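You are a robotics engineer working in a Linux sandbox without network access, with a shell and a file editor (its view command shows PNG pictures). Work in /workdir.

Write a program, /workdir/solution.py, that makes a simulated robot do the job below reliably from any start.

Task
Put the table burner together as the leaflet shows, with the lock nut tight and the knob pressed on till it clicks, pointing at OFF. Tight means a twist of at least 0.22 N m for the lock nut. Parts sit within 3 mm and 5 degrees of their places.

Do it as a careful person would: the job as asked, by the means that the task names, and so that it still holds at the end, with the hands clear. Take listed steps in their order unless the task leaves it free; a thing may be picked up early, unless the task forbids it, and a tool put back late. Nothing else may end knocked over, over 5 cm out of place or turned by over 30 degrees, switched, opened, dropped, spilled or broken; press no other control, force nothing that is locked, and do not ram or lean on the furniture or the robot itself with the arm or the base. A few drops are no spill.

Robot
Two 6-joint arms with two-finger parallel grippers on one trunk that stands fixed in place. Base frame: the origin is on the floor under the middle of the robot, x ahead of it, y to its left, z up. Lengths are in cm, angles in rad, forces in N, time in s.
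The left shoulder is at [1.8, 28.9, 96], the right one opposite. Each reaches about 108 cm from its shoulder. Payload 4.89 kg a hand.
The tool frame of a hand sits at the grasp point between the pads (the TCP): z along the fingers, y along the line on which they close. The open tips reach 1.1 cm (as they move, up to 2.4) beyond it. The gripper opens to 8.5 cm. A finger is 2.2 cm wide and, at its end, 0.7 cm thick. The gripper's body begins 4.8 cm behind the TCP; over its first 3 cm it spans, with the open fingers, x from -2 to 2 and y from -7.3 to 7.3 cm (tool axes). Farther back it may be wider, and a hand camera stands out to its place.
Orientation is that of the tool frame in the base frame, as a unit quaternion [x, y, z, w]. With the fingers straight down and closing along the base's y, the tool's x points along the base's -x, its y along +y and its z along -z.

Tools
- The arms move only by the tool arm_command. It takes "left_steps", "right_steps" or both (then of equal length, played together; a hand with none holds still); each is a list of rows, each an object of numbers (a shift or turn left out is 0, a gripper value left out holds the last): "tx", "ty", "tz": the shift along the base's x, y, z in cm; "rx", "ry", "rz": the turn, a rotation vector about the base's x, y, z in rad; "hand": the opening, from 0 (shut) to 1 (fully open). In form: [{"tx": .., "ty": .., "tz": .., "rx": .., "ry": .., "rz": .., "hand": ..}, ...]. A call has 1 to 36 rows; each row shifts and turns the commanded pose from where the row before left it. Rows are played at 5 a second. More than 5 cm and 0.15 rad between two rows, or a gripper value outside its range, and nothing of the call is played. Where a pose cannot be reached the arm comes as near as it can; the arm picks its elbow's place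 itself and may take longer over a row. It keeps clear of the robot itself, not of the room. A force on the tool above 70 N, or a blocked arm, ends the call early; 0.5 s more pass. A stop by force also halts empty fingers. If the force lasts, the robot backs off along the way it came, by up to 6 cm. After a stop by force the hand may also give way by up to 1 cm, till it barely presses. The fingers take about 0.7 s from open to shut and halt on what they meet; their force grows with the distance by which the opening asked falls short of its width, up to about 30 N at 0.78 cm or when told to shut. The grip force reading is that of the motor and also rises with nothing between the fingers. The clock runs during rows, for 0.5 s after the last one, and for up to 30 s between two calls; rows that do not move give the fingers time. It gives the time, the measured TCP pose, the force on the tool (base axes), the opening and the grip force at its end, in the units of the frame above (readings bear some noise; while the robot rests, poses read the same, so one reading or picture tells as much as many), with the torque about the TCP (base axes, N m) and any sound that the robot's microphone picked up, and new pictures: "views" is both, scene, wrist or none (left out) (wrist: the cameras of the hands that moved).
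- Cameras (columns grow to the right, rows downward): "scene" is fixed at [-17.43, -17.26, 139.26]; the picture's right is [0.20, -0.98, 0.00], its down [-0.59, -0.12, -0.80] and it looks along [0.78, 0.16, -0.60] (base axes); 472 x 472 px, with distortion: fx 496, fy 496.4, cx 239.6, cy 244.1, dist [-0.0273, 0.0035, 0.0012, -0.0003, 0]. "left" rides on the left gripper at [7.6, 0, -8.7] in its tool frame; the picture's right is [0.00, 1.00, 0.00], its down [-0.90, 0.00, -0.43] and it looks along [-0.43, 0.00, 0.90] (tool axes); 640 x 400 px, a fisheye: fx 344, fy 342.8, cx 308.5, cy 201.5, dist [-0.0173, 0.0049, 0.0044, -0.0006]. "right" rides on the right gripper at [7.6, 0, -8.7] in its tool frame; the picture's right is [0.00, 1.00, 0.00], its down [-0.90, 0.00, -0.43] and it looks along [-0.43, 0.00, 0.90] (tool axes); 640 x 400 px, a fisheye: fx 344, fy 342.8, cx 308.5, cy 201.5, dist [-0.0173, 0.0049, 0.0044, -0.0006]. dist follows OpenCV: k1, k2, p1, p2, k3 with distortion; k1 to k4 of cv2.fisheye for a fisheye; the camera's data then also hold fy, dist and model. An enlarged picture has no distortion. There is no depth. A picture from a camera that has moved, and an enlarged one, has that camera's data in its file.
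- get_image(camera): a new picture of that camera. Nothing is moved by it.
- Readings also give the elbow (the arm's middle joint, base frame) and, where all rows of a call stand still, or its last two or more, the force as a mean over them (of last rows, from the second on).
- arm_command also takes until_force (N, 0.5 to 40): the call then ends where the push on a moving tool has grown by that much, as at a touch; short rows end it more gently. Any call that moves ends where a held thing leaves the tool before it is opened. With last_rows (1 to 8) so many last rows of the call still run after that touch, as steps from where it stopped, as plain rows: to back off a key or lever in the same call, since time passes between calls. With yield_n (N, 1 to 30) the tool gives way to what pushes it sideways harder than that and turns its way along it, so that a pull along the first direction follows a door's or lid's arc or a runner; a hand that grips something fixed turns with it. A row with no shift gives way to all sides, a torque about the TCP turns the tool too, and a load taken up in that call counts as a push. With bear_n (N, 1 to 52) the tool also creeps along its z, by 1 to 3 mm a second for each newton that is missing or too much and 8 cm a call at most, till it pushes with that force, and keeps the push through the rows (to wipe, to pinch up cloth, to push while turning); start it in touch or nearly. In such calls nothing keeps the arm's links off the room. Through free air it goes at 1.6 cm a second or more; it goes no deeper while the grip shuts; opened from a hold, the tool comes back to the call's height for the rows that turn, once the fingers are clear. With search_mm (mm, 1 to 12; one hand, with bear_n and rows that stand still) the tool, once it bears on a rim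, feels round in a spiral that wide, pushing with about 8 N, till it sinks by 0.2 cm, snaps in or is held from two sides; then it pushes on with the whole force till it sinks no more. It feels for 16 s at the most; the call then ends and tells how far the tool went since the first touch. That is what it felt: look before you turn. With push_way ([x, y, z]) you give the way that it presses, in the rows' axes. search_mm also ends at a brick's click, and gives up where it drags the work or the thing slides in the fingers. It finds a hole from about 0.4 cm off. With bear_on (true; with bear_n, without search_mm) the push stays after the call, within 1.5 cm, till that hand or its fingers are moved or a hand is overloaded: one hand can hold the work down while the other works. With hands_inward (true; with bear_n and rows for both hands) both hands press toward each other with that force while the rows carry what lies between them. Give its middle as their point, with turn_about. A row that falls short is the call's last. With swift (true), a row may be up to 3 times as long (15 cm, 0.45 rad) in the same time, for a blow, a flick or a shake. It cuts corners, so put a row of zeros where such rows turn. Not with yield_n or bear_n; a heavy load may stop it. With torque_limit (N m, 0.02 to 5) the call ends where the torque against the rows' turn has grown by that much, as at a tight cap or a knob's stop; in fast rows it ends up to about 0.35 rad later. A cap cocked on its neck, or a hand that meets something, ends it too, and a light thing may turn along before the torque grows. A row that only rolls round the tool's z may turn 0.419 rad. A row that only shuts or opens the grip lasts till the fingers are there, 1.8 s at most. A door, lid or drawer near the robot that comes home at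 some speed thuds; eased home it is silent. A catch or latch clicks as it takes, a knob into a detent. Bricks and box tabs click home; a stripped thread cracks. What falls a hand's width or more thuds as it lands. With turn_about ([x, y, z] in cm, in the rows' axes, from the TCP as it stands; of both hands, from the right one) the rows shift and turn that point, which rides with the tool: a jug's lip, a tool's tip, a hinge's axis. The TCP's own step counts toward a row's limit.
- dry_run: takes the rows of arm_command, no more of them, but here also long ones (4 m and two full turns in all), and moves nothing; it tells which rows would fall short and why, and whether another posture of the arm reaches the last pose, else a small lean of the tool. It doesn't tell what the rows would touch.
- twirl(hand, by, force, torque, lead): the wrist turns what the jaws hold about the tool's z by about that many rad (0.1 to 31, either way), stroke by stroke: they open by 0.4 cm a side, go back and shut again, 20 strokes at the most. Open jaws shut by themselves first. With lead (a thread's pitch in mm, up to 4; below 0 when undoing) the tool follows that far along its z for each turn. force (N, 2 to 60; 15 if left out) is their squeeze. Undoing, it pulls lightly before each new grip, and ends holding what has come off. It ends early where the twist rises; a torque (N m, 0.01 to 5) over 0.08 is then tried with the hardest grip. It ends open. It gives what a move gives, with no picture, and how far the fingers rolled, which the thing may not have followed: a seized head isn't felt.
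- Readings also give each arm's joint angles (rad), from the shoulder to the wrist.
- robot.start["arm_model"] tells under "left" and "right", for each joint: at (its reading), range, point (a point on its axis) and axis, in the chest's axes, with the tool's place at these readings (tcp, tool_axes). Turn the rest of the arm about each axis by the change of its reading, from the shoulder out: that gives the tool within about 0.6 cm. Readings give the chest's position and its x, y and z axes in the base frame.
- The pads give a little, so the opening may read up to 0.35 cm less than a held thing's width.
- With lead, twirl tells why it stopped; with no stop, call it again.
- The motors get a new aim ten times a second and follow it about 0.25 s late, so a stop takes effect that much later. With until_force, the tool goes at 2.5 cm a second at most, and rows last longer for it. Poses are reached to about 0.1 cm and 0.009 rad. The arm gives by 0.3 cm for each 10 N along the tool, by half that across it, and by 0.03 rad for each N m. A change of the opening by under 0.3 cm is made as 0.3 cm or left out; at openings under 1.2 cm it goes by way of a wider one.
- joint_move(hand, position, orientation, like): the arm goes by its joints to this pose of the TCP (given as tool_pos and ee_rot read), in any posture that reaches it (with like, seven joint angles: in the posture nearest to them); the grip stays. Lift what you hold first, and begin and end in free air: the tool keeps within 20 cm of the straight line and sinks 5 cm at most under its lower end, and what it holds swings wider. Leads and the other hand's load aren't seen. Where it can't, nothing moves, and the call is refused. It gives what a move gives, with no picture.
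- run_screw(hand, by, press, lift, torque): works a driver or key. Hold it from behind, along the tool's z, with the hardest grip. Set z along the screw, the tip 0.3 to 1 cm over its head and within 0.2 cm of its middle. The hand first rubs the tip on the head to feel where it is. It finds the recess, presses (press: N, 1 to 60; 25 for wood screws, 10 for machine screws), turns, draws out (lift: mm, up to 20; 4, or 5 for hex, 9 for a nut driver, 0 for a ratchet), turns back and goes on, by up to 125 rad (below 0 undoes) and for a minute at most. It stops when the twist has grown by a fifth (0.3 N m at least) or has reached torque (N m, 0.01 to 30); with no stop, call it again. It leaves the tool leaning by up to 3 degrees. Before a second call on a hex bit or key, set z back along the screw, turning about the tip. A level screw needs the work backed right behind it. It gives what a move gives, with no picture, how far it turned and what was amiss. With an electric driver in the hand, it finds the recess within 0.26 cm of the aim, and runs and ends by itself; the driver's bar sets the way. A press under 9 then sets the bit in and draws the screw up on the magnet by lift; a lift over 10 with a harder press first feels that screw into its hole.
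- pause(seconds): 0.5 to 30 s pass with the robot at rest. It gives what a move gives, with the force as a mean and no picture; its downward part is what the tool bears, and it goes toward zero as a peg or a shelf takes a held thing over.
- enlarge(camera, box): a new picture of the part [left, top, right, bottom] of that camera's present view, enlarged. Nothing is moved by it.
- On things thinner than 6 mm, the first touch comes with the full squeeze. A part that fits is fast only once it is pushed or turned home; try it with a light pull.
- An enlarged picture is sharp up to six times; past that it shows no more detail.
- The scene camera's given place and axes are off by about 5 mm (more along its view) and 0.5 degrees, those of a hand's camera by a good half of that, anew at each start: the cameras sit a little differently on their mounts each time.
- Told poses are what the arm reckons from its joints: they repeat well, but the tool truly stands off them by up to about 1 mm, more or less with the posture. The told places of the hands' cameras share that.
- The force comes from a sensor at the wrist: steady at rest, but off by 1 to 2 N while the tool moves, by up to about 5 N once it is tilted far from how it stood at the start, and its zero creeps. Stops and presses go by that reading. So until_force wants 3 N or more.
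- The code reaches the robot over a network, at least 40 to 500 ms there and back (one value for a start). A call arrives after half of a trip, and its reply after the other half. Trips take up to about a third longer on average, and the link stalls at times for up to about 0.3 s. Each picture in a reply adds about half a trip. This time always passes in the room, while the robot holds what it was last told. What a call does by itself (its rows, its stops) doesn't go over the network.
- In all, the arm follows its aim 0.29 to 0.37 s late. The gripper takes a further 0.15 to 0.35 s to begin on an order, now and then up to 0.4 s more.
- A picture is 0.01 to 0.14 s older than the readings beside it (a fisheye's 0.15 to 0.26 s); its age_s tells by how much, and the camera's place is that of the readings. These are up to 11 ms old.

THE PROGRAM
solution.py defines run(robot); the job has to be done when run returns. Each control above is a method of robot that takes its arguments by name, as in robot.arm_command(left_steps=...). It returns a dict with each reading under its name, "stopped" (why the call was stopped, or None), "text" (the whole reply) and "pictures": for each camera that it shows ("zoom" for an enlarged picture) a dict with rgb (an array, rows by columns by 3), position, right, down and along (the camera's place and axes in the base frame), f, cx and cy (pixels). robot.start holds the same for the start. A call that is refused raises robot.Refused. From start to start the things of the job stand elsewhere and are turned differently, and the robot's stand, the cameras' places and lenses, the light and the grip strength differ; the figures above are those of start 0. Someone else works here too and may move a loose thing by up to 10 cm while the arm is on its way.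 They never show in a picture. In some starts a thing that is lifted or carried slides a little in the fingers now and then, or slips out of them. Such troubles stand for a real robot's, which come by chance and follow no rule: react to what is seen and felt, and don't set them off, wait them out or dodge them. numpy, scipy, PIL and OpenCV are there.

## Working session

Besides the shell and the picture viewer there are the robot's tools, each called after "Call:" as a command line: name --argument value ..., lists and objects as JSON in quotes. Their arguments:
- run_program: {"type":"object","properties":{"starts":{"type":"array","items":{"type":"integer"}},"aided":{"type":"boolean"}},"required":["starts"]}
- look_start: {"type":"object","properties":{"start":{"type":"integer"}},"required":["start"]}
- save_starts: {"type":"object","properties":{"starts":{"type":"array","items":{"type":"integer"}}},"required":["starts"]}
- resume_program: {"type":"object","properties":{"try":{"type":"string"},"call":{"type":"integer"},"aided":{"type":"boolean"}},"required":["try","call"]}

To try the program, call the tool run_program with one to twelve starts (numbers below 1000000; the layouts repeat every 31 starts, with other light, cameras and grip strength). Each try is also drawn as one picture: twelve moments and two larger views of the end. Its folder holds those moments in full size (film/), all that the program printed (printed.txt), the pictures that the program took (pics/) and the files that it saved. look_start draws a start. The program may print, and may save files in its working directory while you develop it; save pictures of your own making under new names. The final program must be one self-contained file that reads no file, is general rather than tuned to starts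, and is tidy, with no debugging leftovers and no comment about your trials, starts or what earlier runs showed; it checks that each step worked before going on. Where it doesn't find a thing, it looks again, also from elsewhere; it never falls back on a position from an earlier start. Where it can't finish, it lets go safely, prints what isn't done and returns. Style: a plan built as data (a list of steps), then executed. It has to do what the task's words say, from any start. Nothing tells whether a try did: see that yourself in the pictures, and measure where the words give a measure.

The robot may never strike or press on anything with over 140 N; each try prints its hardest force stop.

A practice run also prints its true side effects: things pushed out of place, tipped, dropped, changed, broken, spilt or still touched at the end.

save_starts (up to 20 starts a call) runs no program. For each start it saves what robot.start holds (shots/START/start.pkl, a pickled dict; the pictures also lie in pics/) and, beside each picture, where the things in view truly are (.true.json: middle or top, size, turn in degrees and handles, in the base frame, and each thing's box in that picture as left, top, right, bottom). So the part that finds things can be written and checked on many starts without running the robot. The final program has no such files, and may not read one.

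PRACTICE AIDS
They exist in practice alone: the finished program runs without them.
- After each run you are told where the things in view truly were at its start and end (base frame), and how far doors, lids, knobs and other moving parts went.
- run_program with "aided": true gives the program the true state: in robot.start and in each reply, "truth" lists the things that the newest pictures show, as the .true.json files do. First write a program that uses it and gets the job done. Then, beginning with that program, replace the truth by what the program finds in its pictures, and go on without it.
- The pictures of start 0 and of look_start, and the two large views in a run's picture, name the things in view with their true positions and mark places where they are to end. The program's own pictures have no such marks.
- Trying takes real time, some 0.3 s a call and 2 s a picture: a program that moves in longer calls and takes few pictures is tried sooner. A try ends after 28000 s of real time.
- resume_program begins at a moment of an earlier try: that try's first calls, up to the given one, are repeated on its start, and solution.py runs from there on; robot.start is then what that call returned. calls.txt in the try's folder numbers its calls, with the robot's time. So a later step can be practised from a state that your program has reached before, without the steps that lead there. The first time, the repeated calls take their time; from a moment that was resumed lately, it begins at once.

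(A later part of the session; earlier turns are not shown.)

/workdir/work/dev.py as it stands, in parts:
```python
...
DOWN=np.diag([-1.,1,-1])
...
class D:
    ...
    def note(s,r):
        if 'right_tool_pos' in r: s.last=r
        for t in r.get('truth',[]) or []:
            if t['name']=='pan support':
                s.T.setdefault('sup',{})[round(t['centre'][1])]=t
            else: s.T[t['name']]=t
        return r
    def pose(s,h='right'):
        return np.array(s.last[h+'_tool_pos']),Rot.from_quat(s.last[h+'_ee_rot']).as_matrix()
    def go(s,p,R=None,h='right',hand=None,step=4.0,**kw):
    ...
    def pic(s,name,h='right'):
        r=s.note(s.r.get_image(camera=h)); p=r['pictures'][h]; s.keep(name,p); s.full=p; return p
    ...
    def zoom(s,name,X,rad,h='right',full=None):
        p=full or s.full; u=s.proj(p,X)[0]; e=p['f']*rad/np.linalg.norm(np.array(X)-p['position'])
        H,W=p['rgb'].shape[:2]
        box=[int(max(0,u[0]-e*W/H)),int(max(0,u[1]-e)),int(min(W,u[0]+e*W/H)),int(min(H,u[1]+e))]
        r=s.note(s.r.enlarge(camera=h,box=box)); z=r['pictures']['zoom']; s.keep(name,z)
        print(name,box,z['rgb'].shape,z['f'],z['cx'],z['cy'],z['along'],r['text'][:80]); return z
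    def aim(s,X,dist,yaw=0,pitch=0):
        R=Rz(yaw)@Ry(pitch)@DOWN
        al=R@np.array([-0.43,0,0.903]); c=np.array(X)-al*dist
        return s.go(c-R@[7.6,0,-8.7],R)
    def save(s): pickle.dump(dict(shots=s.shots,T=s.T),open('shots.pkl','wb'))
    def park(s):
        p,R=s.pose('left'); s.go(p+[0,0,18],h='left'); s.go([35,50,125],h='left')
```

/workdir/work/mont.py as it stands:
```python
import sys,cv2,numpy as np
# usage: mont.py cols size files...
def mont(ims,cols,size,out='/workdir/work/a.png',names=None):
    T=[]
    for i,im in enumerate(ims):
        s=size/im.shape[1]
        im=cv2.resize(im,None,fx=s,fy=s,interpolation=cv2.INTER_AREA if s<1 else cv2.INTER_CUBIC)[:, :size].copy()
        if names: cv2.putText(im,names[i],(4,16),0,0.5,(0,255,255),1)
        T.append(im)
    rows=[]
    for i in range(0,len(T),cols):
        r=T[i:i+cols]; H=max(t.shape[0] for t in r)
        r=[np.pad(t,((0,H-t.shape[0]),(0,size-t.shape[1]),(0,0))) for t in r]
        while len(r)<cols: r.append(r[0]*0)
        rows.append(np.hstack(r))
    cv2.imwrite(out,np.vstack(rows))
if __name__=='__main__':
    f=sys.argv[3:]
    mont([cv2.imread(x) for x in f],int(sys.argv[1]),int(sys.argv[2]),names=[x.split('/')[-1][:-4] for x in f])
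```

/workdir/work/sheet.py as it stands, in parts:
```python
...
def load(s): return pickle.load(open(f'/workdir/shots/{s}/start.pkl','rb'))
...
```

View /workdir/work/b.png

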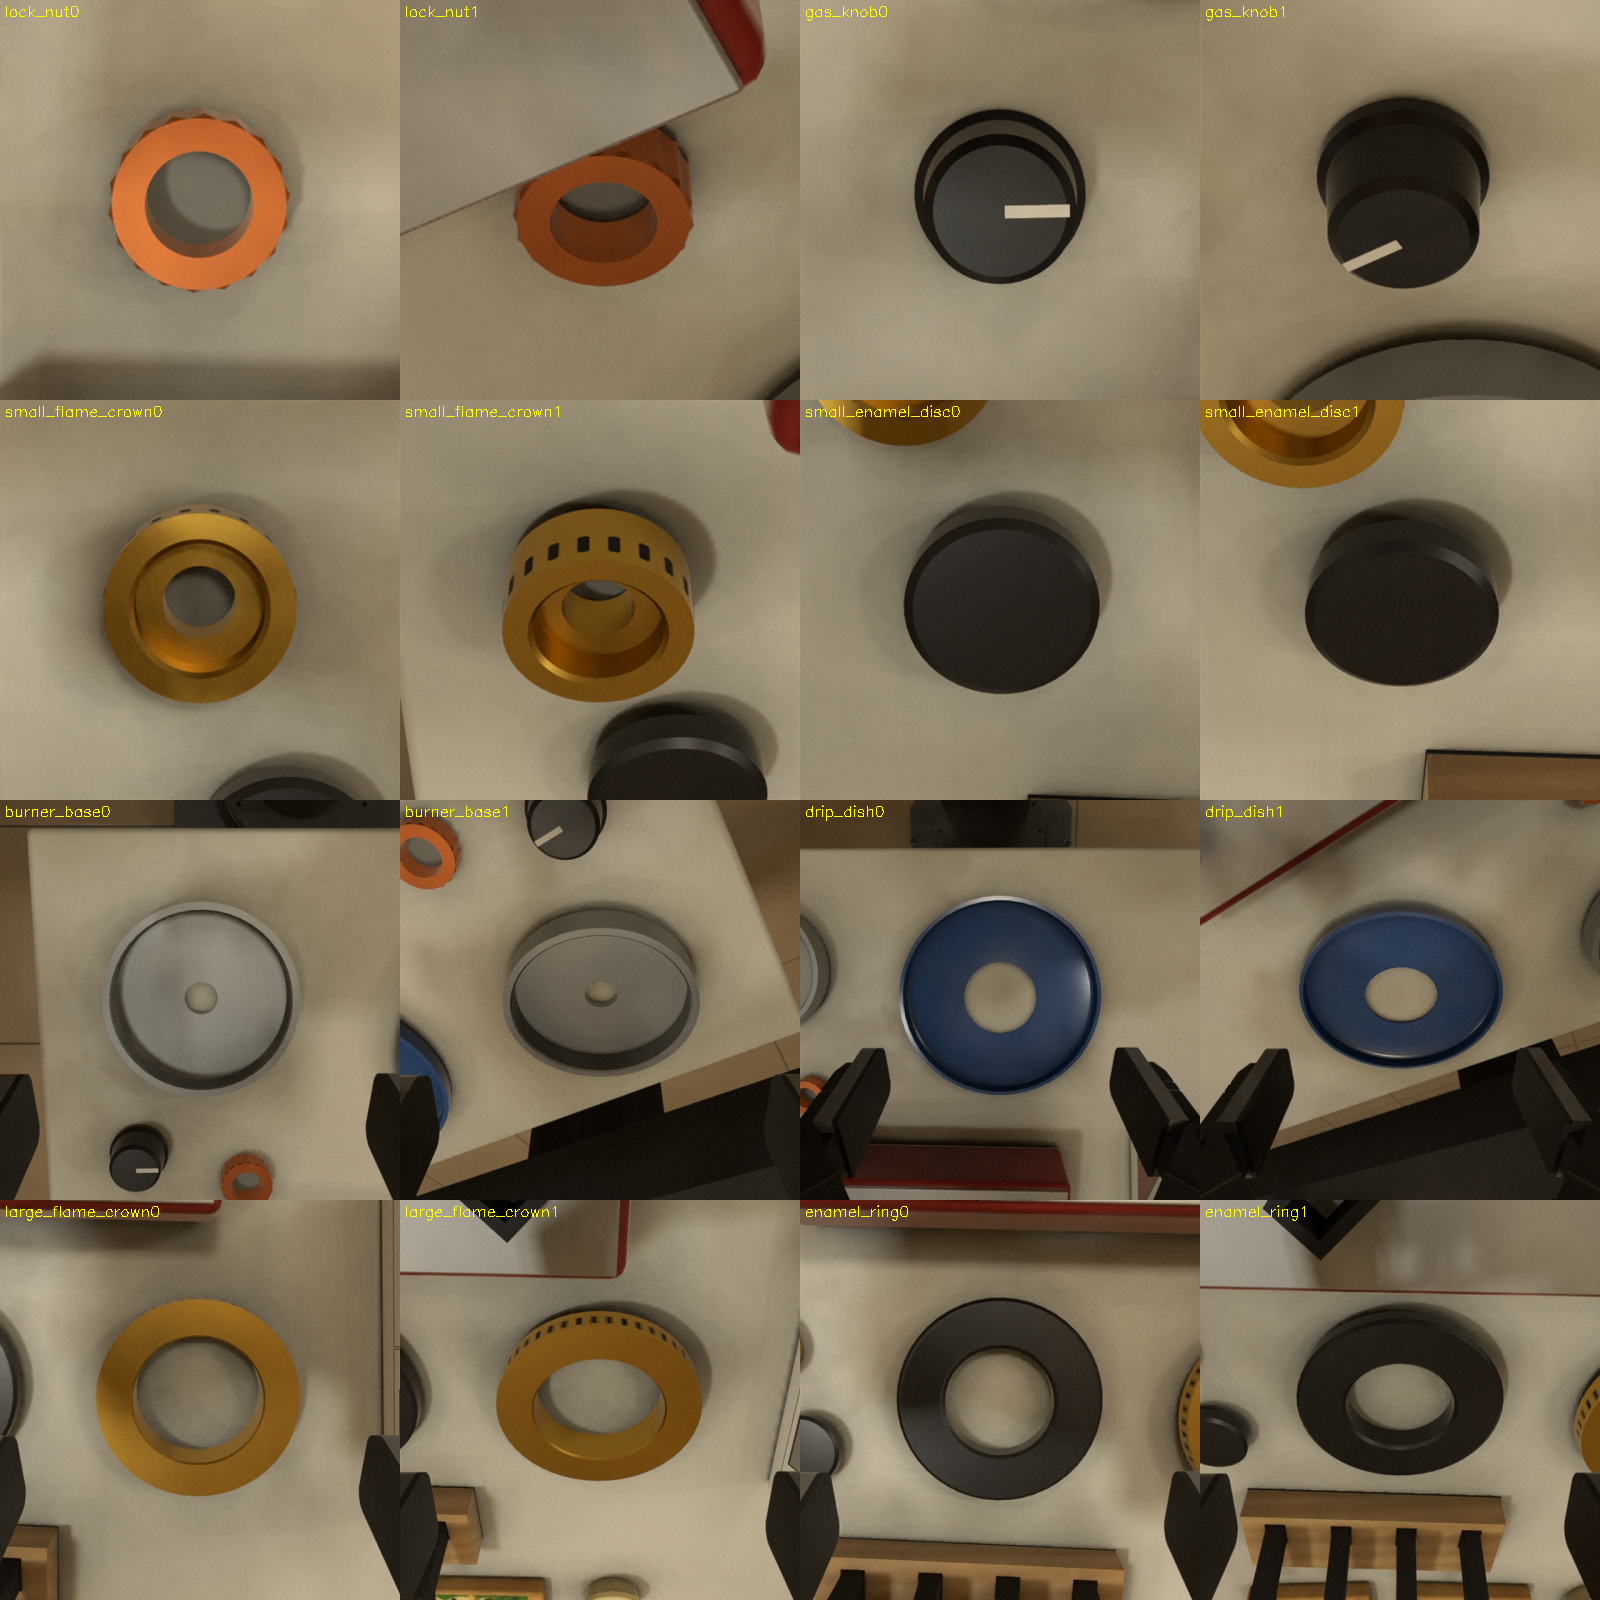

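View /workdir/work/a.png

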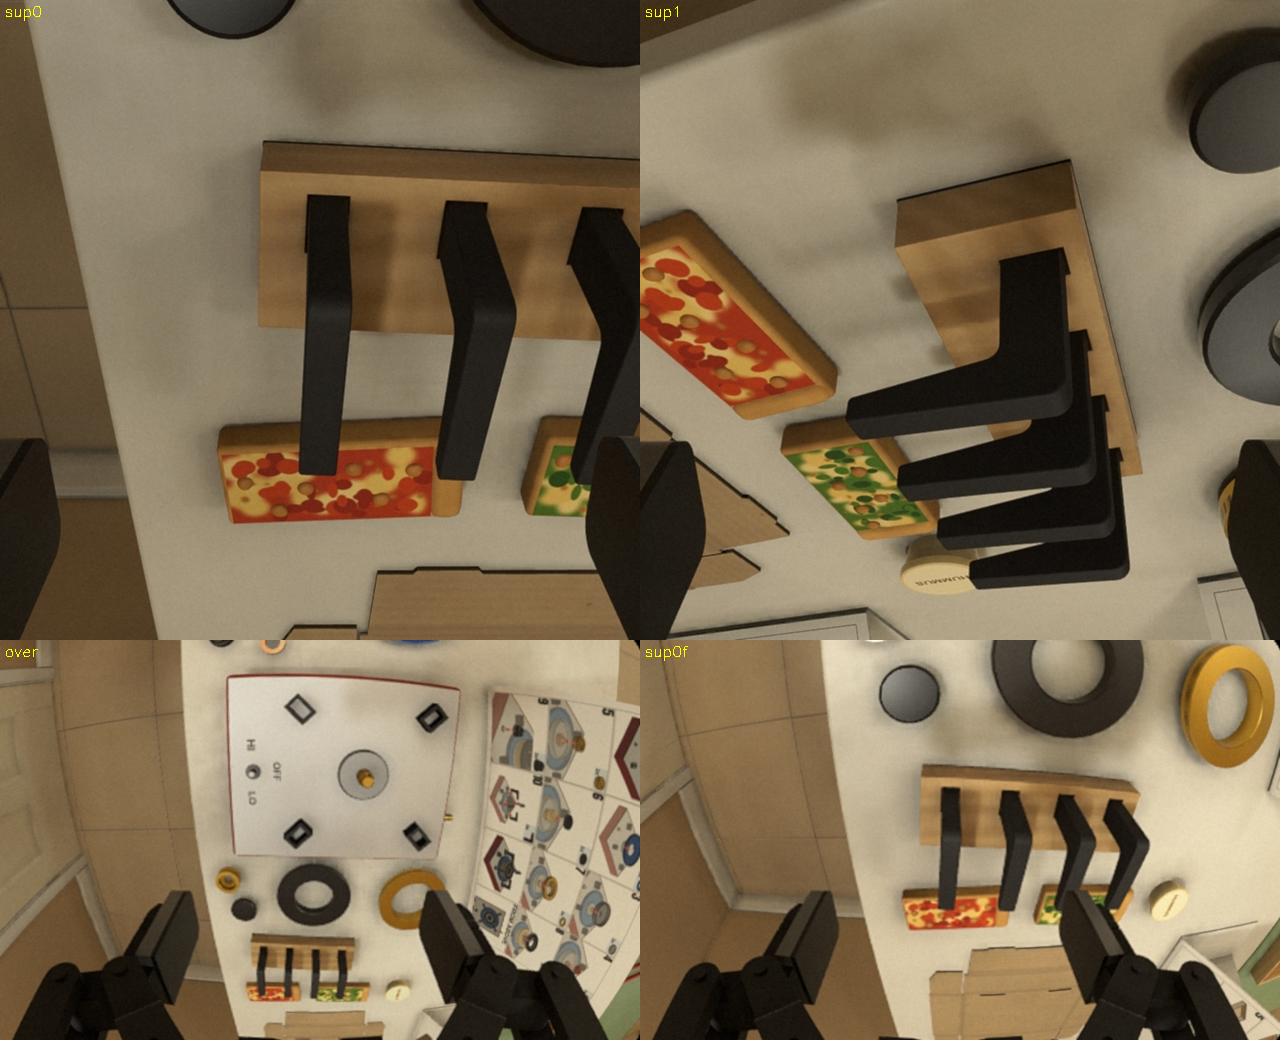

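```bash
cd /workdir; cat > work/vis0.py <<'E'
import numpy as np, cv2, pickle
from scipy.spatial.transform import Rotation as Rot
from scipy.optimize import least_squares
class View:
    def __init__(s,p,cal=np.zeros(6)):
        s.p=p; s.rgb=p['rgb']; s.A0=np.c_[p['right'],p['down'],p['along']]; s.p0=np.array(p['position'],float)
        s.f=p['f']; s.fy=p.get('fy',p['f']); s.c=np.array([p['cx'],p['cy']]); s.k=p['dist'] if p.get('model')=='fisheye' else None
        s.setcal(cal)
    def setcal(s,cal):
        s.pos=s.p0+s.A0@cal[:3]; s.A=s.A0@Rot.from_rotvec(cal[3:6]).as_matrix(); return s
    def proj(s,X):
        c=(np.asarray(X,float)-s.pos)@s.A
        if s.k is None: q=c[...,:2]/c[...,2:]
        else:
            r=np.hypot(c[...,0],c[...,1])+1e-9; t=np.arctan2(r,c[...,2]); k=s.k
            q=c[...,:2]*(t*(1+k[0]*t**2+k[1]*t**4+k[2]*t**6+k[3]*t**8)/r)[...,None]
        return q*[s.f,s.fy]+s.c
    def plane(s,uv,z):
        q=(np.asarray(uv,float)-s.c)/[s.f,s.fy]; d=np.concatenate([q,np.ones_like(q[...,:1])],-1)@s.A.T
        return s.pos+d*((z-s.pos[2])/d[...,2:])
E
cat > work/m1.py <<'E'
from vis0 import *
S={s['name']:s for s in pickle.load(open('/workdir/runs/005_start22/shots.pkl','rb'))['shots']}
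obs={'stemtop':{'stem0':(182,255),'stem1':(184,311),'stem2':(265,247)},
'boss':{'stem0':(193,256),'stem1':(192,231),'stem2':(265,170)},
'sptop':{'spindle0':(225,250),'spindle1':(224,283),'spindle2':(271,260)},
'collar':{'spindle0':(227,250),'spindle1':(226,234),'spindle2':(270,214)},
'a':{'sock0':(118,120),'sock1':(112,213),'sock2':(412,209)},
'b':{'sock0':(259,264),'sock1':(258,331),'sock2':(259,323)},
'c':{'sock0':(154,367),'sock1':(160,405),'sock2':(156,237)},
'd':{'sock0':(14,221),'sock1':(13,296),'sock2':(310,110)},
'a0':{'sock1':(124,148),'sock2':(400,146)},
'd0':{'sock1':(32,229),'sock2':(306,51)},
}
V={n:View(S[n]) for n in S}
def res(x):
    r=[]
    for i,(k,o) in enumerate(obs.items()):
        for n,uv in o.items():
            r+=list(V[n].setcal(x[:6]).proj(x[6+3*i:9+3*i])-np.array(uv)*640/520)
    return np.r_[r,x[:3]/0.3,x[3:6]/0.006]
x0=np.r_[np.zeros(6),np.concatenate([V[list(o)[0]].plane(np.array(list(o.values())[0])*640/520,81) for o in obs.values()])]
s=least_squares(res,x0,loss='soft_l1',f_scale=2)
np.set_printoptions(precision=3,suppress=True)
print(s.x[:6]); print(s.fun.round(1))
for i,k in enumerate(obs): print(k,s.x[6+3*i:9+3*i])
E
cd work; python3 m1.py
```

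```text
[-0.009  0.143 -0.226  0.004 -0.     0.018]
[-1.2  0.6  0.9 -0.4  0.4  0.3 -1.1 -1.   0.5 -0.6 -1.6  0.5 -0.6  0.
  2.4  1.3  1.1 -1.4 -0.  -0.1  1.7  2.1  1.4 -2.2  2.1  0.1 -2.2 -0.1
 -0.   0.1  1.   0.4 -1.5 -0.4  0.1  0.4  1.4 -0.9 -1.6  0.  -0.9  0.
  1.6  0.2 -0.8  0.6  0.6 -0.5 -0.9 -0.9 -0.8  0.9 -1.  -1.  -0.8  0.9
 -0.   0.5 -0.8  0.6 -0.   3. ]
stemtop [56.976 -3.767 83.625]
boss [56.973 -3.802 80.316]
sptop [ 56.662 -16.569  81.37 ]
collar [ 56.655 -16.567  80.072]
a [ 47.583 -11.216  81.811]
b [49.702 -9.247 81.803]
c [ 51.139 -10.788  81.791]
d [ 49.002 -12.756  81.782]
a0 [ 47.572 -11.186  80.037]
d0 [ 49.    -12.744  80.017]
```

```bash
cd /workdir/work; cat >> vis0.py <<'E'
def feat(v):
    if not hasattr(v,'F'):
        v.F=cv2.GaussianBlur(np.log(v.rgb.astype(np.float32)+20),(0,0),0.8)
    return v.F
def peaks(v,P,T,w):
    u=v.proj(P); t=v.proj(P+0.01*T)-u; t/=np.linalg.norm(t,axis=1,keepdims=True)+1e-12; n=np.c_[t[:,1],-t[:,0]]
    s=np.arange(-w-1,w+1.01,0.5)
    F=feat(v); prof=0
    for a in (-2,0,2):
        q=(u[:,None]+s[None,:,None]*n[:,None]+a*t[:,None]).astype(np.float32)
        prof=prof+cv2.remap(F,q[...,0],q[...,1],cv2.INTER_LINEAR,borderMode=cv2.BORDER_REPLICATE)/3
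    g=np.linalg.norm(prof[:,2:]-prof[:,:-2],axis=2); s=s[1:-1]
    H,W=F.shape[:2]; g[(u[:,0]<3)|(u[:,1]<3)|(u[:,0]>W-4)|(u[:,1]>H-4)]=0
    a,b,c=g[:,:-2],g[:,1:-1],g[:,2:]
    pk=(b>a)&(b>=c)&(b>0.015)
    off=s[1:-1]+0.25*(a-c)/np.minimum(a-2*b+c,-1e-9)*pk
    return u,n,off,np.where(pk,np.minimum(b/0.08,1),0)
def fit(model,x0,prior,sig=(6,3,1.5,1,1),show=None):
    x=np.array(x0,float)
    for sg in sig:
        M=model(x,None); O=[peaks(v,P,T,int(3*sg)+1) for v,P,T in M]
        def d(x): return np.concatenate([((v.proj(P)-o[0])*o[1]).sum(1) for (v,P,T),o in zip(model(x,None),O)])
        J=np.array([d(x+1e-4*e)/1e-4 for e in np.eye(len(x))]).T
        off=np.vstack([o[2] for o in O]); st=np.vstack([o[3] for o in O]); dx=np.zeros(len(x))
        for it in range(12):
            r=off-(J@dx)[:,None]; w=st*np.exp(-0.5*(r/sg)**2); W=w.sum(1); tg=(w*off).sum(1)/(W+1e-9); W=W/(W+0.2)
            dx=np.linalg.solve(J.T@(J*W[:,None])+np.diag(1/np.square(prior)),J.T@(W*tg)-(x-x0)/np.square(prior))
        x=x+dx
    r=tg-J@dx
    return x,np.sqrt((W*r*r).sum()/W.sum()),W.mean()
def circ(c,r,z,n=90,a0=0,a1=360):
    a=np.radians(np.linspace(a0,a1,n,endpoint=False)); 
    return np.c_[c[0]+r*np.cos(a),c[1]+r*np.sin(a),np.full(n,z)],np.c_[-np.sin(a),np.cos(a),0*a]
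def poly(C,n=12):
    C=np.array(C); D=np.roll(C,-1,0)-C; t=np.linspace(.12,.88,n)
    return (C[:,None]+t[None,:,None]*D[:,None]).reshape(-1,3),np.repeat(D/np.linalg.norm(D,axis=1,keepdims=True),n,0)
def cat(L): return np.vstack([l[0] for l in L]),np.vstack([l[1] for l in L])
def draw(v,P,k=1,col=(0,255,0),im=None):
    if im is None: im=cv2.resize(v.rgb[...,::-1],None,fx=k,fy=k,interpolation=cv2.INTER_CUBIC)
    for u in v.proj(P):
        u=(u+0.5)*k-0.5
        if abs(u).max()<5000: cv2.circle(im,(int(round(u[0])),int(round(u[1]))),0 if k==1 else 1,col,-1)
    return im
def Rz(a): return Rot.from_euler('z',a,degrees=True).as_matrix()
E
cat > m2.py <<'E'
from vis0 import *
from mont import mont
np.set_printoptions(precision=3,suppress=True,linewidth=150)
S={s['name']:s for s in pickle.load(open('/workdir/runs/005_start22/shots.pkl','rb'))['shots']}
V={n:View(S[n]) for n in S}
names='x y yaw rs zs rb zb spy rsp zsp rc zc R a b ia ib zk'.split()
def model(x,_):
    cal=x[:6]; g=dict(zip(names,x[6:])); c=np.array([g['x'],g['y'],0]); R=Rz(g['yaw'])
    st=cat([circ(c,g['rs'],g['zs'],40),circ(c,g['rb'],g['zb'])])
    sp=c+R@[0,-g['spy'],0]; sp=cat([circ(sp,g['rsp'],g['zsp'],30),circ(sp,g['rc'],g['zc'],60)])
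    so=[]
    for k in range(4):
        Q=R@Rz(45+90*k)
        for a,b in [(g['a'],g['b']),(g['ia'],g['ib'])]:
            so.append(poly([c+Q@[g['R']+i*a,j*b,g['zk']] for i,j in [(1,1),(-1,1),(-1,-1),(1,-1)]]))
    so=cat(so)
    return [(V[f'stem{k}'].setcal(cal),*cat([st,so])) for k in range(3)]+[(V[f'spindle{k}'].setcal(cal),*sp) for k in range(3)]+[(V[f'sock{k}'].setcal(cal),*so) for k in range(3)]
x0=np.r_[-0.009,0.143,-0.226,0.004,0,0.018, 56.975,-3.78,-1.45,0.48,83.62,2.72,80.5,12.78,0.28,81.37,0.8,80.1,10.5,1.45,1.05,1.05,.65,81.8]
x,e,w=fit(model,x0,np.r_[[.3]*3,[.02]*3,[3]*len(names)],sig=(5,3,2,1.5,1,1))
print(x[:6],e,w); print({k:round(v,3) for k,v in zip(names,x[6:])})
mont([draw(v,P) for v,P,T in model(x,None)][:9:1],3,640)
E
python3 m2.py
```

```text
[-0.042  0.143 -0.151  0.005  0.003  0.002] 0.5650306333543159 0.30007150080256206
{'x': np.float64(56.985), 'y': np.float64(-3.763), 'yaw': np.float64(-1.487), 'rs': np.float64(0.558), 'zs': np.float64(83.607), 'rb': np.float64(2.795), 'zb': np.float64(80.788), 'spy': np.float64(12.798), 'rsp': np.float64(0.402), 'zsp': np.float64(81.244), 'rc': np.float64(0.876), 'zc': np.float64(80.155), 'R': np.float64(10.515), 'a': np.float64(1.453), 'b': np.float64(1.054), 'ia': np.float64(1.036), 'ib': np.float64(0.636), 'zk': np.float64(81.771)}
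```

```bash
cd /workdir/work; cat >> m2.py <<'E'
M=model(x,None)
ims=[draw(v,P) for v,P,T in M]
mont([ims[0][150:470,80:400],ims[1][120:440,80:400],ims[4][200:400,180:380],ims[7][160:520,0:360]],4,450)
E
python3 m2.py >/dev/null
```

```text
(no output)
```

View /workdir/work/a.png

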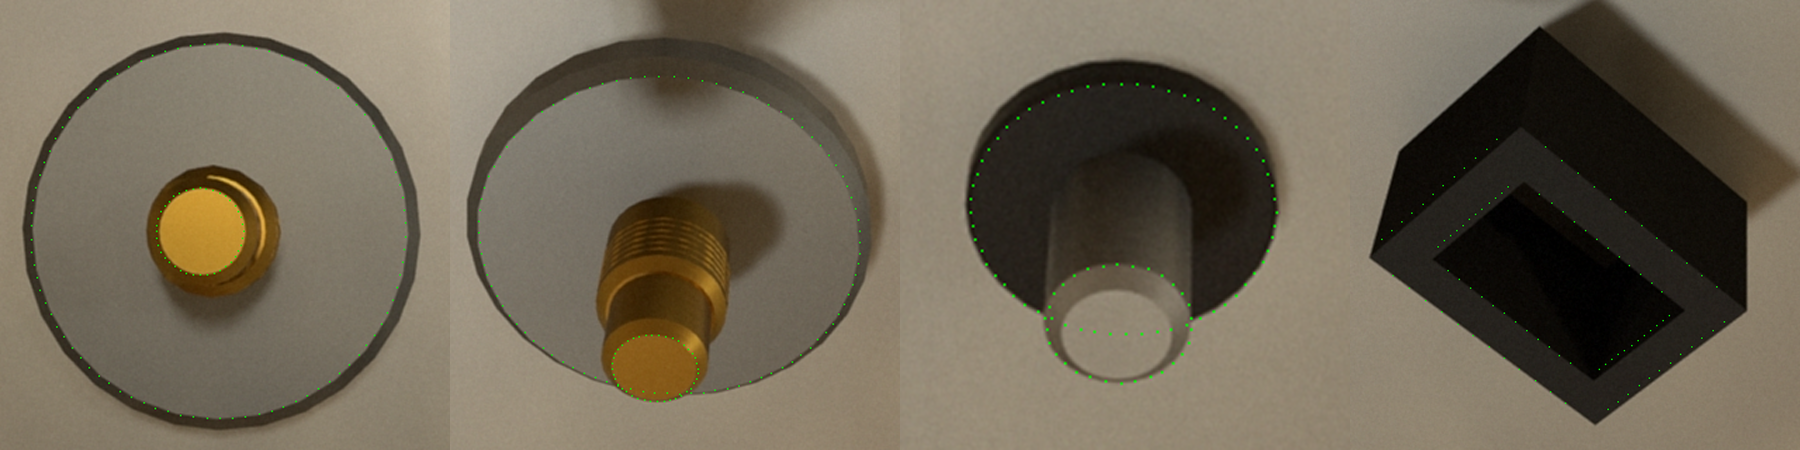

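```bash
cd /workdir; cat > work/e2.py <<'E'
import time
def run(robot):
    d=D(robot); d.park()
    T=d.T
    d.go([55,-10,110],DOWN); d.pic('over')
    b=np.array(T['burner body']['centre']); yaw=T['burner body']['yaw']
    def B(x,y,z): return np.r_[(b+Rz(yaw)@[x,y+1.25,0])[:2],z]
    c=B(0,0,81)
    k=0
    def shot():
        nonlocal k
        p,R=d.pose(); full=dict(d.full); full['position']=p+R@[7.6,0,-8.7]; full['right']=R@[0,1,0]; full['down']=R@[-.903,0,-.43]; full['along']=R@[-.43,0,.903]
        d.zoom(f'v{k:02d}',c,8.5,full=full); d.shots[-1]['q']=d.last['right_joint angles']; k+=1
    for yw in [0,-60,-120,0,60,120,0]:
        d.go(B(0,0,100),Rz(yw)@DOWN); shot()
    shot()
    for o in [(-5,0,100),(3,-6,100),(0,6,100),(0,0,108),(-3,0,94)]:
        d.go(B(*o),DOWN); shot()
    for yw,pt in [(0,-25),(0,20),(90,-25),(-90,-20),(135,-25),(45,-25)]:
        d.go(B(0,0,105)); d.aim(c,28,yw,pt); shot()
    d.go(B(0,0,100),DOWN)
    for w in [0,0.25,0.5,1]:
        d.go(B(-8,0,85),Rz(0)@DOWN,hand=w)
        r=d.note(robot.arm_command(right_steps=[{'tz':0}]*3))
        r=d.note(robot.arm_command(right_steps=[{'tz':-0.25}]*20,until_force=4))
        print(w,r['text'])
        r=d.note(robot.arm_command(right_steps=[{'tz':0}]*3)); print(r['right_tool_pos'],r['right_ft_force'])
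        for i in range(3):
            r=d.note(robot.arm_command(right_steps=[{'tz':-0.1}])); print(r['right_tool_pos'],r['right_ft_force'])
        d.go(B(-8,0,85))
    d.save()
E
cat work/dev.py work/e2.py > solution.py
```

```text
(no output)
```

Call:
run_program --starts '[22,5]' --aided true

```text
start 22: the program ran to its end; ended at 119 s after 80 calls; force stops 0; side effects: none; picture: runs/006_start22/film.png
truly, at the start (base frame, cm): burner body middle [57.0, -5.0, 78.8], turned -1.0 degrees; pan support middle [90.5, -17.9, 78.1], turned 177.0 degrees; pan support middle [90.7, -13.5, 78.1], turned 177.0 degrees; pan support middle [91.0, -9.1, 78.1], turned 177.0 degrees; pan support middle [91.2, -4.7, 78.1], turned 177.0 degrees; drip dish middle [32.3, 2.5, 74.7], turned 10.0 degrees; burner base middle [29.5, -17.3, 75.0], turned 13.0 degrees; small flame crown middle [74.5, -22.3, 75.0], turned 0.0 degrees; small enamel disc middle [80.3, -20.5, 74.7], turned -4.0 degrees; large flame crown middle [78.3, 6.5, 75.0], turned -1.0 degrees; enamel ring middle [77.5, -9.3, 74.7], turned -2.0 degrees; lock nut middle [40.9, -14.5, 74.6], turned -4.0 degrees; gas knob middle [39.2, -21.1, 75.1], turned 1.0 degrees; leaflet middle [64.7, 25.8, 87.3], turned 5.0 degrees
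truly, at the end (base frame, cm): burner body middle [57.0, -5.0, 78.8], turned -1.0 degrees; pan support middle [90.5, -17.9, 78.1], turned 177.0 degrees; pan support middle [90.7, -13.5, 78.1], turned 177.0 degrees; pan support middle [91.0, -9.1, 78.1], turned 177.0 degrees; pan support middle [91.2, -4.7, 78.1], turned 177.0 degrees; drip dish middle [32.3, 2.5, 74.7], turned 10.0 degrees; burner base middle [29.5, -17.3, 75.0], turned 13.0 degrees; small flame crown middle [74.5, -22.3, 75.0], turned 0.0 degrees; small enamel disc middle [80.3, -20.5, 74.7], turned -4.0 degrees; large flame crown middle [78.3, 6.5, 75.0], turned -1.0 degrees; enamel ring middle [77.5, -9.3, 74.7], turned -2.0 degrees; lock nut middle [40.9, -14.5, 74.6], turned -4.0 degrees; gas knob middle [39.2, -21.1, 75.1], turned 1.0 degrees; leaflet middle [64.7, 25.8, 87.3], turned 5.0 degrees; drying block middle [89.5, -11.2, 75.2], turned -3.0 degrees
 1.0]]
stopped in row 13 (right hand): the force on the tool changed by as much as was asked; the commanded pose now lies on the row's line, as far along as the tool got
[49.03, -3.61, 82.42] [-0.3, 0.2, 0.3]
[49.03, -3.61, 82.41] [-0.6, 0.0, 2.9]
[49.03, -3.61, 82.41] [-1.0, -0.3, 5.2]
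[49.03, -3.61, 82.41] [-1.4, -0.8, 7.8]
0.5 time_s: 100.1
left_tool_pos: [35.05, 49.96, 125.04]
left_ee_rot: [0.0, 1.0, 0.0, 0.0]
left_ft_force: [0.4, -0.1, 0.1]
left_wrist_torque: [0.01, 0.05, 0.01]
left_width: 8.51
left_gripper_force: 0.0
left_joint angles: [-0.73, -0.466, 0.0, 1.635, 1.169, 1.571, -0.728]
left_elbow: [-7.81, 28.7, 134.0]
right_tool_pos: [49.03, -3.62, 82.23]
right_ee_rot: [-0.002, 1.0, -0.001, 0.0]
right_ft_force: [0.6, -0.2, 0.2]
right_wrist_torque: [0.0, 0.07, 0.0]
right_width: 4.29
right_gripper_force: 0.0
right_joint angles: [0.494, 0.45, 0.0, 1.909, 2.358, 1.573, 0.49]
right_elbow: [22.0, -32.59, 134.31]
right joints allow a turn about the tool's z of: [2.443, -3.491]
chest position: [-0.01, 0.02, 95.98]
chest axes: [[1.0, 0.0, 0.0], [0.0, 1.0, 0.0], [0.0, 0.0, 1.0]]
stopped in row 14 (right hand): the force on the tool changed by as much as was asked; the commanded pose now lies on the row's line, as far along as the tool got
[49.03, -3.61, 82.24] [0.3, -0.4, 0.0]
[49.03, -3.62, 82.23] [-0.2, -0.8, 2.3]
[49.03, -3.62, 82.22] [-0.8, -1.1, 4.8]
[49.03, -3.61, 82.22] [-1.2, -1.0, 7.3]
1 time_s: 113.3
left_tool_pos: [35.04, 49.96, 125.04]
left_ee_rot: [0.0, 1.0, 0.0, 0.0]
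left_ft_force: [0.4, -0.4, -0.1]
left_wrist_torque: [0.04, 0.07, 0.01]
left_width: 8.51
left_gripper_force: 0.0
left_joint angles: [-0.73, -0.466, 0.0, 1.635, 1.169, 1.571, -0.728]
left_elbow: [-7.81, 28.7, 134.0]
right_tool_pos: [49.08, -3.56, 81.07]
right_ee_rot: [-0.002, 1.0, 0.0, 0.0]
right_ft_force: [-0.8, -0.7, 1.8]
right_wrist_torque: [0.05, -0.07, 0.01]
right_width: 8.51
right_gripper_force: 0.1
right_joint angles: [0.494, 0.471, 0.0, 1.915, 2.386, 1.571, 0.492]
right_elbow: [22.7, -32.21, 133.9]
right joints allow a turn about the tool's z of: [2.443, -3.491]
chest position: [-0.01, 0.02, 95.98]
chest axes: [[1.0, 0.0, 0.0], [0.0, 1.0, 0.0], [0.0, 0.0, 1.0]]
stopped in row 18 (right hand): the force on the tool changed by as much as was asked; the commanded pose now lies on the row's line, as far along as the tool got
[49.08, -3.55, 81.08] [-0.8, -0.3, 0.9]
[49.08, -3.55, 81.07] [-0.7, -0.4, 3.1]
[49.08, -3.55, 81.07] [-1.3, -0.9, 5.5]
[49.08, -3.55, 81.06] [-2.0, -1.2, 7.9]

start 5: the program ran to its end; ended at 115 s after 80 calls; force stops 0; side effects: none; picture: runs/006_start5/film.png
truly, at the start (base frame, cm): burner body middle [57.7, -6.2, 78.8], turned 2.0 degrees; pan support middle [93.0, -13.3, 78.1], turned -177.0 degrees; pan support middle [92.8, -9.0, 78.1], turned -177.0 degrees; pan support middle [92.6, -4.6, 78.1], turned -177.0 degrees; pan support middle [92.4, -0.2, 78.1], turned -177.0 degrees; drip dish middle [30.5, 6.5, 74.7], turned 2.0 degrees; burner base middle [28.4, -15.8, 75.0], turned -6.0 degrees; small flame crown middle [73.3, -21.1, 75.0], turned -5.0 degrees; small enamel disc middle [79.3, -20.7, 74.7], turned 8.0 degrees; large flame crown middle [79.2, 4.0, 75.0], turned -2.0 degrees; enamel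 ring middle [77.3, -9.2, 74.7], turned 0.0 degrees; lock nut middle [40.5, -12.8, 74.6], turned 4.0 degrees; gas knob middle [38.4, -21.5, 75.1], turned 5.0 degrees; leaflet middle [61.3, 26.5, 87.3], turned 0.0 degrees
truly, at the end (base frame, cm): burner body middle [57.7, -6.2, 78.8], turned 2.0 degrees; pan support middle [93.0, -13.3, 78.1], turned -177.0 degrees; pan support middle [92.8, -9.0, 78.1], turned -177.0 degrees; pan support middle [92.6, -4.6, 78.1], turned -177.0 degrees; pan support middle [92.4, -0.2, 78.1], turned -177.0 degrees; drip dish middle [30.5, 6.5, 74.7], turned 2.0 degrees; burner base middle [28.4, -15.8, 75.0], turned -6.0 degrees; small flame crown middle [73.3, -21.1, 75.0], turned -5.0 degrees; small enamel disc middle [79.3, -20.7, 74.7], turned 8.0 degrees; large flame crown middle [79.2, 4.0, 75.0], turned -2.0 degrees; enamel ring middle [77.3, -9.2, 74.7], turned 0.0 degrees; lock nut middle [40.5, -12.8, 74.6], turned 4.0 degrees; gas knob middle [38.4, -21.5, 75.1], turned 5.0 degrees; leaflet middle [61.3, 26.5, 87.3], turned 0.0 degrees; drying block middle [91.4, -6.8, 75.2], turned 3.0 degrees
.0]]
stopped in row 13 (right hand): the force on the tool changed by as much as was asked; the commanded pose now lies on the row's line, as far along as the tool got
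[49.67, -5.27, 82.41] [0.1, -0.5, 0.5]
[49.67, -5.27, 82.4] [-0.1, -0.1, 2.7]
[49.67, -5.26, 82.4] [-1.0, -0.6, 5.5]
[49.67, -5.26, 82.4] [-1.4, -1.2, 7.9]
0.5 time_s: 96.7
left_tool_pos: [35.09, 50.0, 125.01]
left_ee_rot: [0.0, 1.0, 0.0, 0.0]
left_ft_force: [-0.1, 0.1, 0.0]
left_wrist_torque: [0.0, 0.0, -0.02]
left_width: 8.52
left_gripper_force: 0.0
left_joint angles: [-0.728, -0.466, 0.0, 1.637, 1.171, 1.571, -0.728]
left_elbow: [-7.81, 28.8, 134.0]
right_tool_pos: [49.66, -5.28, 82.22]
right_ee_rot: [-0.002, 1.0, 0.001, 0.0]
right_ft_force: [0.4, 0.1, 0.5]
right_wrist_torque: [-0.05, 0.05, 0.02]
right_width: 4.32
right_gripper_force: 0.4
right_joint angles: [0.463, 0.438, 0.0, 1.93, 2.368, 1.569, 0.457]
right_elbow: [21.9, -33.29, 134.52]
right joints allow a turn about the tool's z of: [2.443, -3.491]
chest position: [-0.03, -0.01, 96.01]
chest axes: [[1.0, 0.0, 0.0], [0.0, 1.0, 0.0], [0.0, 0.0, 1.0]]
stopped in row 14 (right hand): the force on the tool changed by as much as was asked; the commanded pose now lies on the row's line, as far along as the tool got
[49.66, -5.28, 82.22] [0.6, 0.0, 0.1]
[49.66, -5.27, 82.21] [0.1, 0.1, 2.2]
[49.66, -5.27, 82.21] [-0.8, -0.3, 5.0]
[49.66, -5.27, 82.21] [-1.1, -0.6, 7.4]
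1 time_s: 109.3
left_tool_pos: [35.09, 50.0, 125.01]
left_ee_rot: [0.0, 1.0, 0.0, 0.0]
left_ft_force: [0.1, -0.2, -0.2]
left_wrist_torque: [0.05, 0.03, -0.01]
left_width: 8.52
left_gripper_force: 0.1
left_joint angles: [-0.728, -0.466, 0.0, 1.637, 1.171, 1.571, -0.728]
left_elbow: [-7.81, 28.8, 134.0]
right_tool_pos: [49.64, -5.26, 81.11]
right_ee_rot: [0.001, 1.0, -0.002, -0.002]
right_ft_force: [-0.2, -0.2, 1.1]
right_wrist_torque: [0.01, -0.03, 0.01]
right_width: 8.52
right_gripper_force: 0.4
right_joint angles: [0.463, 0.461, 0.0, 1.932, 2.389, 1.573, 0.466]
right_elbow: [22.6, -32.89, 134.1]
right joints allow a turn about the tool's z of: [2.443, -3.491]
chest position: [-0.03, -0.01, 96.01]
chest axes: [[1.0, 0.0, 0.0], [0.0, 1.0, 0.0], [0.0, 0.0, 1.0]]
stopped in row 18 (right hand): the force on the tool changed by as much as was asked; the commanded pose now lies on the row's line, as far along as the tool got
[49.65, -5.25, 81.12] [-0.7, -0.5, 0.6]
[49.65, -5.25, 81.1] [-0.5, -0.8, 2.1]
[49.65, -5.24, 81.09] [-1.4, -0.7, 5.4]
[49.65, -5.24, 81.09] [-1.8, -1.5, 7.9]
```

```bash
cd /workdir; ls runs; grep -v -e '^left' -e '^chest' -e elbow -e '^v[0-9]' runs/006_start22/printed.txt | cut -c1-250 | head -60
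```

```text
003_start7
004_start30
005_start22
006_start22
006_start5
0 time_s: 75.8
right_tool_pos: [48.98, -3.65, 82.39]
right_ee_rot: [0.001, 1.0, 0.002, -0.001]
right_ft_force: [-0.2, -0.1, 0.6]
right_wrist_torque: [-0.02, -0.01, 0.01]
right_width: 0.0
right_gripper_force: 24.6
right_joint angles: [0.492, 0.445, 0.0, 1.913, 2.358, 1.567, 0.494]
right joints allow a turn about the tool's z of: [2.443, -3.491]
stopped in row 13 (right hand): the force on the tool changed by as much as was asked; the commanded pose now lies on the row's line, as far along as the tool got
[48.98, -3.65, 82.39] [0.0, 0.0, -0.1]
[48.98, -3.65, 82.39] [-0.5, -0.5, 2.2]
[48.98, -3.65, 82.39] [-1.1, -0.6, 5.0]
[48.98, -3.65, 82.39] [-1.8, -1.1, 7.3]
0.25 time_s: 87.9
right_tool_pos: [49.03, -3.61, 82.42]
right_ee_rot: [0.001, 1.0, 0.0, 0.002]
right_ft_force: [-0.3, 0.1, 0.8]
right_wrist_torque: [-0.04, 0.01, 0.0]
right_width: 2.09
right_gripper_force: 0.0
right_joint angles: [0.496, 0.445, 0.0, 1.913, 2.363, 1.574, 0.497]
right joints allow a turn about the tool's z of: [2.443, -3.491]
stopped in row 13 (right hand): the force on the tool changed by as much as was asked; the commanded pose now lies on the row's line, as far along as the tool got
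[49.03, -3.61, 82.42] [-0.3, 0.2, 0.3]
[49.03, -3.61, 82.41] [-0.6, 0.0, 2.9]
[49.03, -3.61, 82.41] [-1.0, -0.3, 5.2]
[49.03, -3.61, 82.41] [-1.4, -0.8, 7.8]
0.5 time_s: 100.1
right_tool_pos: [49.03, -3.62, 82.23]
right_ee_rot: [-0.002, 1.0, -0.001, 0.0]
right_ft_force: [0.6, -0.2, 0.2]
right_wrist_torque: [0.0, 0.07, 0.0]
right_width: 4.29
right_gripper_force: 0.0
right_joint angles: [0.494, 0.45, 0.0, 1.909, 2.358, 1.573, 0.49]
right joints allow a turn about the tool's z of: [2.443, -3.491]
stopped in row 14 (right hand): the force on the tool changed by as much as was asked; the commanded pose now lies on the row's line, as far along as the tool got
[49.03, -3.61, 82.24] [0.3, -0.4, 0.0]
[49.03, -3.62, 82.23] [-0.2, -0.8, 2.3]
[49.03, -3.62, 82.22] [-0.8, -1.1, 4.8]
[49.03, -3.61, 82.22] [-1.2, -1.0, 7.3]
1 time_s: 113.3
right_tool_pos: [49.08, -3.56, 81.07]
right_ee_rot: [-0.002, 1.0, 0.0, 0.0]
right_ft_force: [-0.8, -0.7, 1.8]
right_wrist_torque: [0.05, -0.07, 0.01]
right_width: 8.51
right_gripper_force: 0.1
right_joint angles: [0.494, 0.471, 0.0, 1.915, 2.386, 1.571, 0.492]
right joints allow a turn about the tool's z of: [2.443, -3.491]
stopped in row 18 (right hand): the force on the tool changed by as much as was asked; the commanded pose now lies on the row's line, as far along as the tool got
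[49.08, -3.55, 81.08] [-0.8, -0.3, 0.9]
[49.08, -3.55, 81.07] [-0.7, -0.4, 3.1]
[49.08, -3.55, 81.07] [-1.3, -0.9, 5.5]
[49.08, -3.55, 81.06] [-2.0, -1.2, 7.9]
```

```bash
cd /workdir/work; cat > m3.py <<'E'
from vis0 import *
from mont import mont
import sys
np.set_printoptions(precision=3,suppress=True,linewidth=170)
def body(g):
    c=np.array([g['x'],g['y'],0]); R=Rz(g['yaw'])
    L=[circ(c,g['rb'],g['zb']),circ(c+R@[0,-g['spy'],0],g['rc'],g['zc'],30)]
    for k in range(4):
        Q=R@Rz(45+90*k)
        for a,b in [(g['a'],g['b']),(g['ia'],g['ib'])]:
            L.append(poly([c+Q@[g['R']+i*a,j*b,g['zk']] for i,j in [(1,1),(-1,1),(-1,-1),(1,-1)]],10))
    return cat(L)
for run,xy in [('006_start22',(56.985,-3.76,-1.48)),('006_start5',(57.66,-4.95,2))]:
    S=[s for s in pickle.load(open(f'/workdir/runs/{run}/shots.pkl','rb'))['shots'] if s['name'][0]=='v']
    V=[View(s) for s in S]
    G=dict(x=xy[0],y=xy[1],yaw=xy[2],rb=2.795,zb=80.8,spy=12.8,rc=.88,zc=80.15,R=10.5,a=1.45,b=1.05,ia=1.05,ib=.65,zk=81.8)
    K=list(G)
    def model(x,_):
        B=body(dict(zip(K,x[6:]))); return [(v.setcal(x[:6]),*B) for v in V]
    x0=np.r_[np.zeros(6),list(G.values())]
    x,e,w=fit(model,x0,np.r_[[.3]*3,[.01]*3,[1]*3,[1e-4]*11],sig=(10,8,5,3,2,1.5,1))
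    x,e,w=fit(model,x,np.r_[[.3]*3,[.01]*3,[1]*14],sig=(1.5,1,1))
    print(x[:6],e,w,{k:round(float(v),3) for k,v in zip(K,x[6:])})
    g=dict(zip(K,x[6:]))
    for v,s in zip(V,S):
        def m(y,_): return [(v.setcal(x[:6]),*body({**g,'x':y[0],'y':y[1],'yaw':y[2],'zb':g['zb']+y[3],'zc':g['zc']+y[3],'zk':g['zk']+y[3]}))]
        y0=np.array([g['x'],g['y'],g['yaw'],0]); y,e,w=fit(m,y0,[1,1,3,1],sig=(3,2,1,.7))
        print(s['name'],y-y0,round(e,2),round(w,2),int(v.f),s['pose'][0])
mont([draw(v,P) for v,P,T in model(x,None)][:12:4],3,640)
E
python3 m3.py
```

```text
[-0.134  0.205 -0.306  0.005  0.006  0.   ] 0.5722606995134502 0.785131777572997 {'x': 56.983, 'y': -3.75, 'yaw': -1.233, 'rb': 2.816, 'zb': 80.811, 'spy': 12.856, 'rc': 0.902, 'zc': 80.125, 'R': 10.542, 'a': 1.455, 'b': 1.055, 'ia': 1.033, 'ib': 0.631, 'zk': 81.794}
v00 [ 0.003  0.074  0.003 -0.083] 0.28 0.82 567 [ 57.04  -3.79 100.08]
v01 [ 0.022 -0.004 -0.021  0.014] 0.28 0.82 566 [57.04 -3.81 99.98]
v02 [ 0.031 -0.031 -0.103 -0.011] 0.31 0.8 566 [57.07 -3.78 99.98]
v03 [ 0.008 -0.017  0.022 -0.019] 0.27 0.82 564 [57.08 -3.77 99.99]
v04 [ 0.008 -0.004  0.018 -0.011] 0.28 0.81 567 [ 56.99  -3.72 100.02]
v05 [-0.002 -0.01   0.011 -0.01 ] 0.24 0.82 566 [57.   -3.71 99.98]
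v06 [-0.019  0.001 -0.072 -0.021] 0.28 0.82 568 [ 57.02  -3.71 100.02]
v07 [-0.018 -0.006  0.027 -0.018] 0.27 0.82 568 [ 57.02  -3.71 100.02]
v08 [-0.027  0.005 -0.022 -0.02 ] 0.29 0.81 643 [51.97 -3.67 99.97]
v09 [ 0.004 -0.053  0.002  0.032] 0.27 0.82 505 [59.91 -9.83 99.98]
v10 [-0.065  0.08   0.009 -0.094] 0.3 0.81 541 [57.11  2.27 99.96]
v11 [-0.004 -0.039  0.006  0.064] 0.24 0.82 745 [ 57.03  -3.79 108.  ]
v12 [ 0.024 -0.002 -0.014 -0.033] 0.31 0.8 479 [54.02 -3.71 94.07]
v13 [-0.054 -0.003  0.045  0.016] 0.33 0.79 583 [45.92 -3.71 94.21]
v14 [ 0.017  0.008 -0.057 -0.016] 0.29 0.82 580 [58.61 -3.72 98.12]
v15 [ 0.001 -0.003  0.075  0.089] 0.32 0.8 583 [ 56.96 -14.84  94.2 ]
v16 [-0.008  0.01  -0.009  0.022] 0.33 0.81 582 [57.03  6.16 95.15]
v17 [0.022 0.069 0.009 0.04 ] 0.26 0.81 480 [60.88 -7.68 99.67]
v18 [ 0.014 -0.02   0.006 -0.02 ] 0.27 0.78 524 [ 59.57  -6.53 101.63]
[-0.113  0.445 -1.387 -0.002  0.003 -0.001] 0.5872383419306814 0.7839698138547636 {'x': 57.665, 'y': -5.005, 'yaw': 2.161, 'rb': 2.807, 'zb': 80.835, 'spy': 12.835, 'rc': 0.903, 'zc': 80.103, 'R': 10.517, 'a': 1.453, 'b': 1.053, 'ia': 1.03, 'ib': 0.627, 'zk': 81.814}
v00 [ 0.034  0.076 -0.019 -0.138] 0.29 0.82 566 [57.66 -4.89 99.98]
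v01 [-0.003 -0.011 -0.073  0.016] 0.26 0.81 565 [57.66 -5.03 99.97]
v02 [-0.026 -0.    -0.043 -0.008] 0.32 0.81 567 [ 57.68  -4.98 100.02]
v03 [-0.02   0.015 -0.011 -0.013] 0.26 0.82 565 [ 57.68  -4.94 100.04]
v04 [-0.025  0.012 -0.011  0.019] 0.31 0.82 566 [57.66 -4.96 99.95]
v05 [ 0.005 -0.034  0.119 -0.031] 0.25 0.82 565 [ 57.66  -4.92 100.  ]
v06 [ 0.013 -0.014 -0.047 -0.011] 0.27 0.82 568 [ 57.66  -4.89 100.04]
v07 [ 0.009 -0.024  0.024 -0.006] 0.27 0.82 568 [ 57.66  -4.89 100.04]
v08 [0.031 0.054 0.158 0.003] 0.32 0.81 643 [ 52.65  -5.16 100.  ]
v09 [-0.002 -0.012 -0.016  0.01 ] 0.28 0.82 498 [ 60.91 -10.89  99.96]
v10 [-0.028  0.131 -0.028 -0.034] 0.32 0.8 551 [57.42  1.08 99.97]
v11 [-0.019 -0.072 -0.033  0.047] 0.23 0.82 748 [ 57.62  -5.01 108.01]
v12 [-0.006  0.022 -0.064 -0.007] 0.32 0.8 477 [54.67 -4.99 94.03]
v13 [-0.001 -0.025 -0.011  0.002] 0.34 0.8 581 [46.67 -4.96 94.21]
v14 [-0.014 -0.009 -0.098 -0.071] 0.29 0.82 578 [59.2  -4.97 98.06]
v15 [ 0.019 -0.035 -0.075  0.037] 0.35 0.8 581 [ 57.65 -15.99  94.18]
v16 [-0.011 -0.03   0.006 -0.012] 0.33 0.8 583 [57.6   4.88 95.15]
v17 [ 0.017  0.036  0.052 -0.007] 0.27 0.81 482 [61.61 -8.9  99.61]
v18 [ 0.008 -0.016  0.067  0.01 ] 0.27 0.81 523 [ 60.21  -7.77 101.55]
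```

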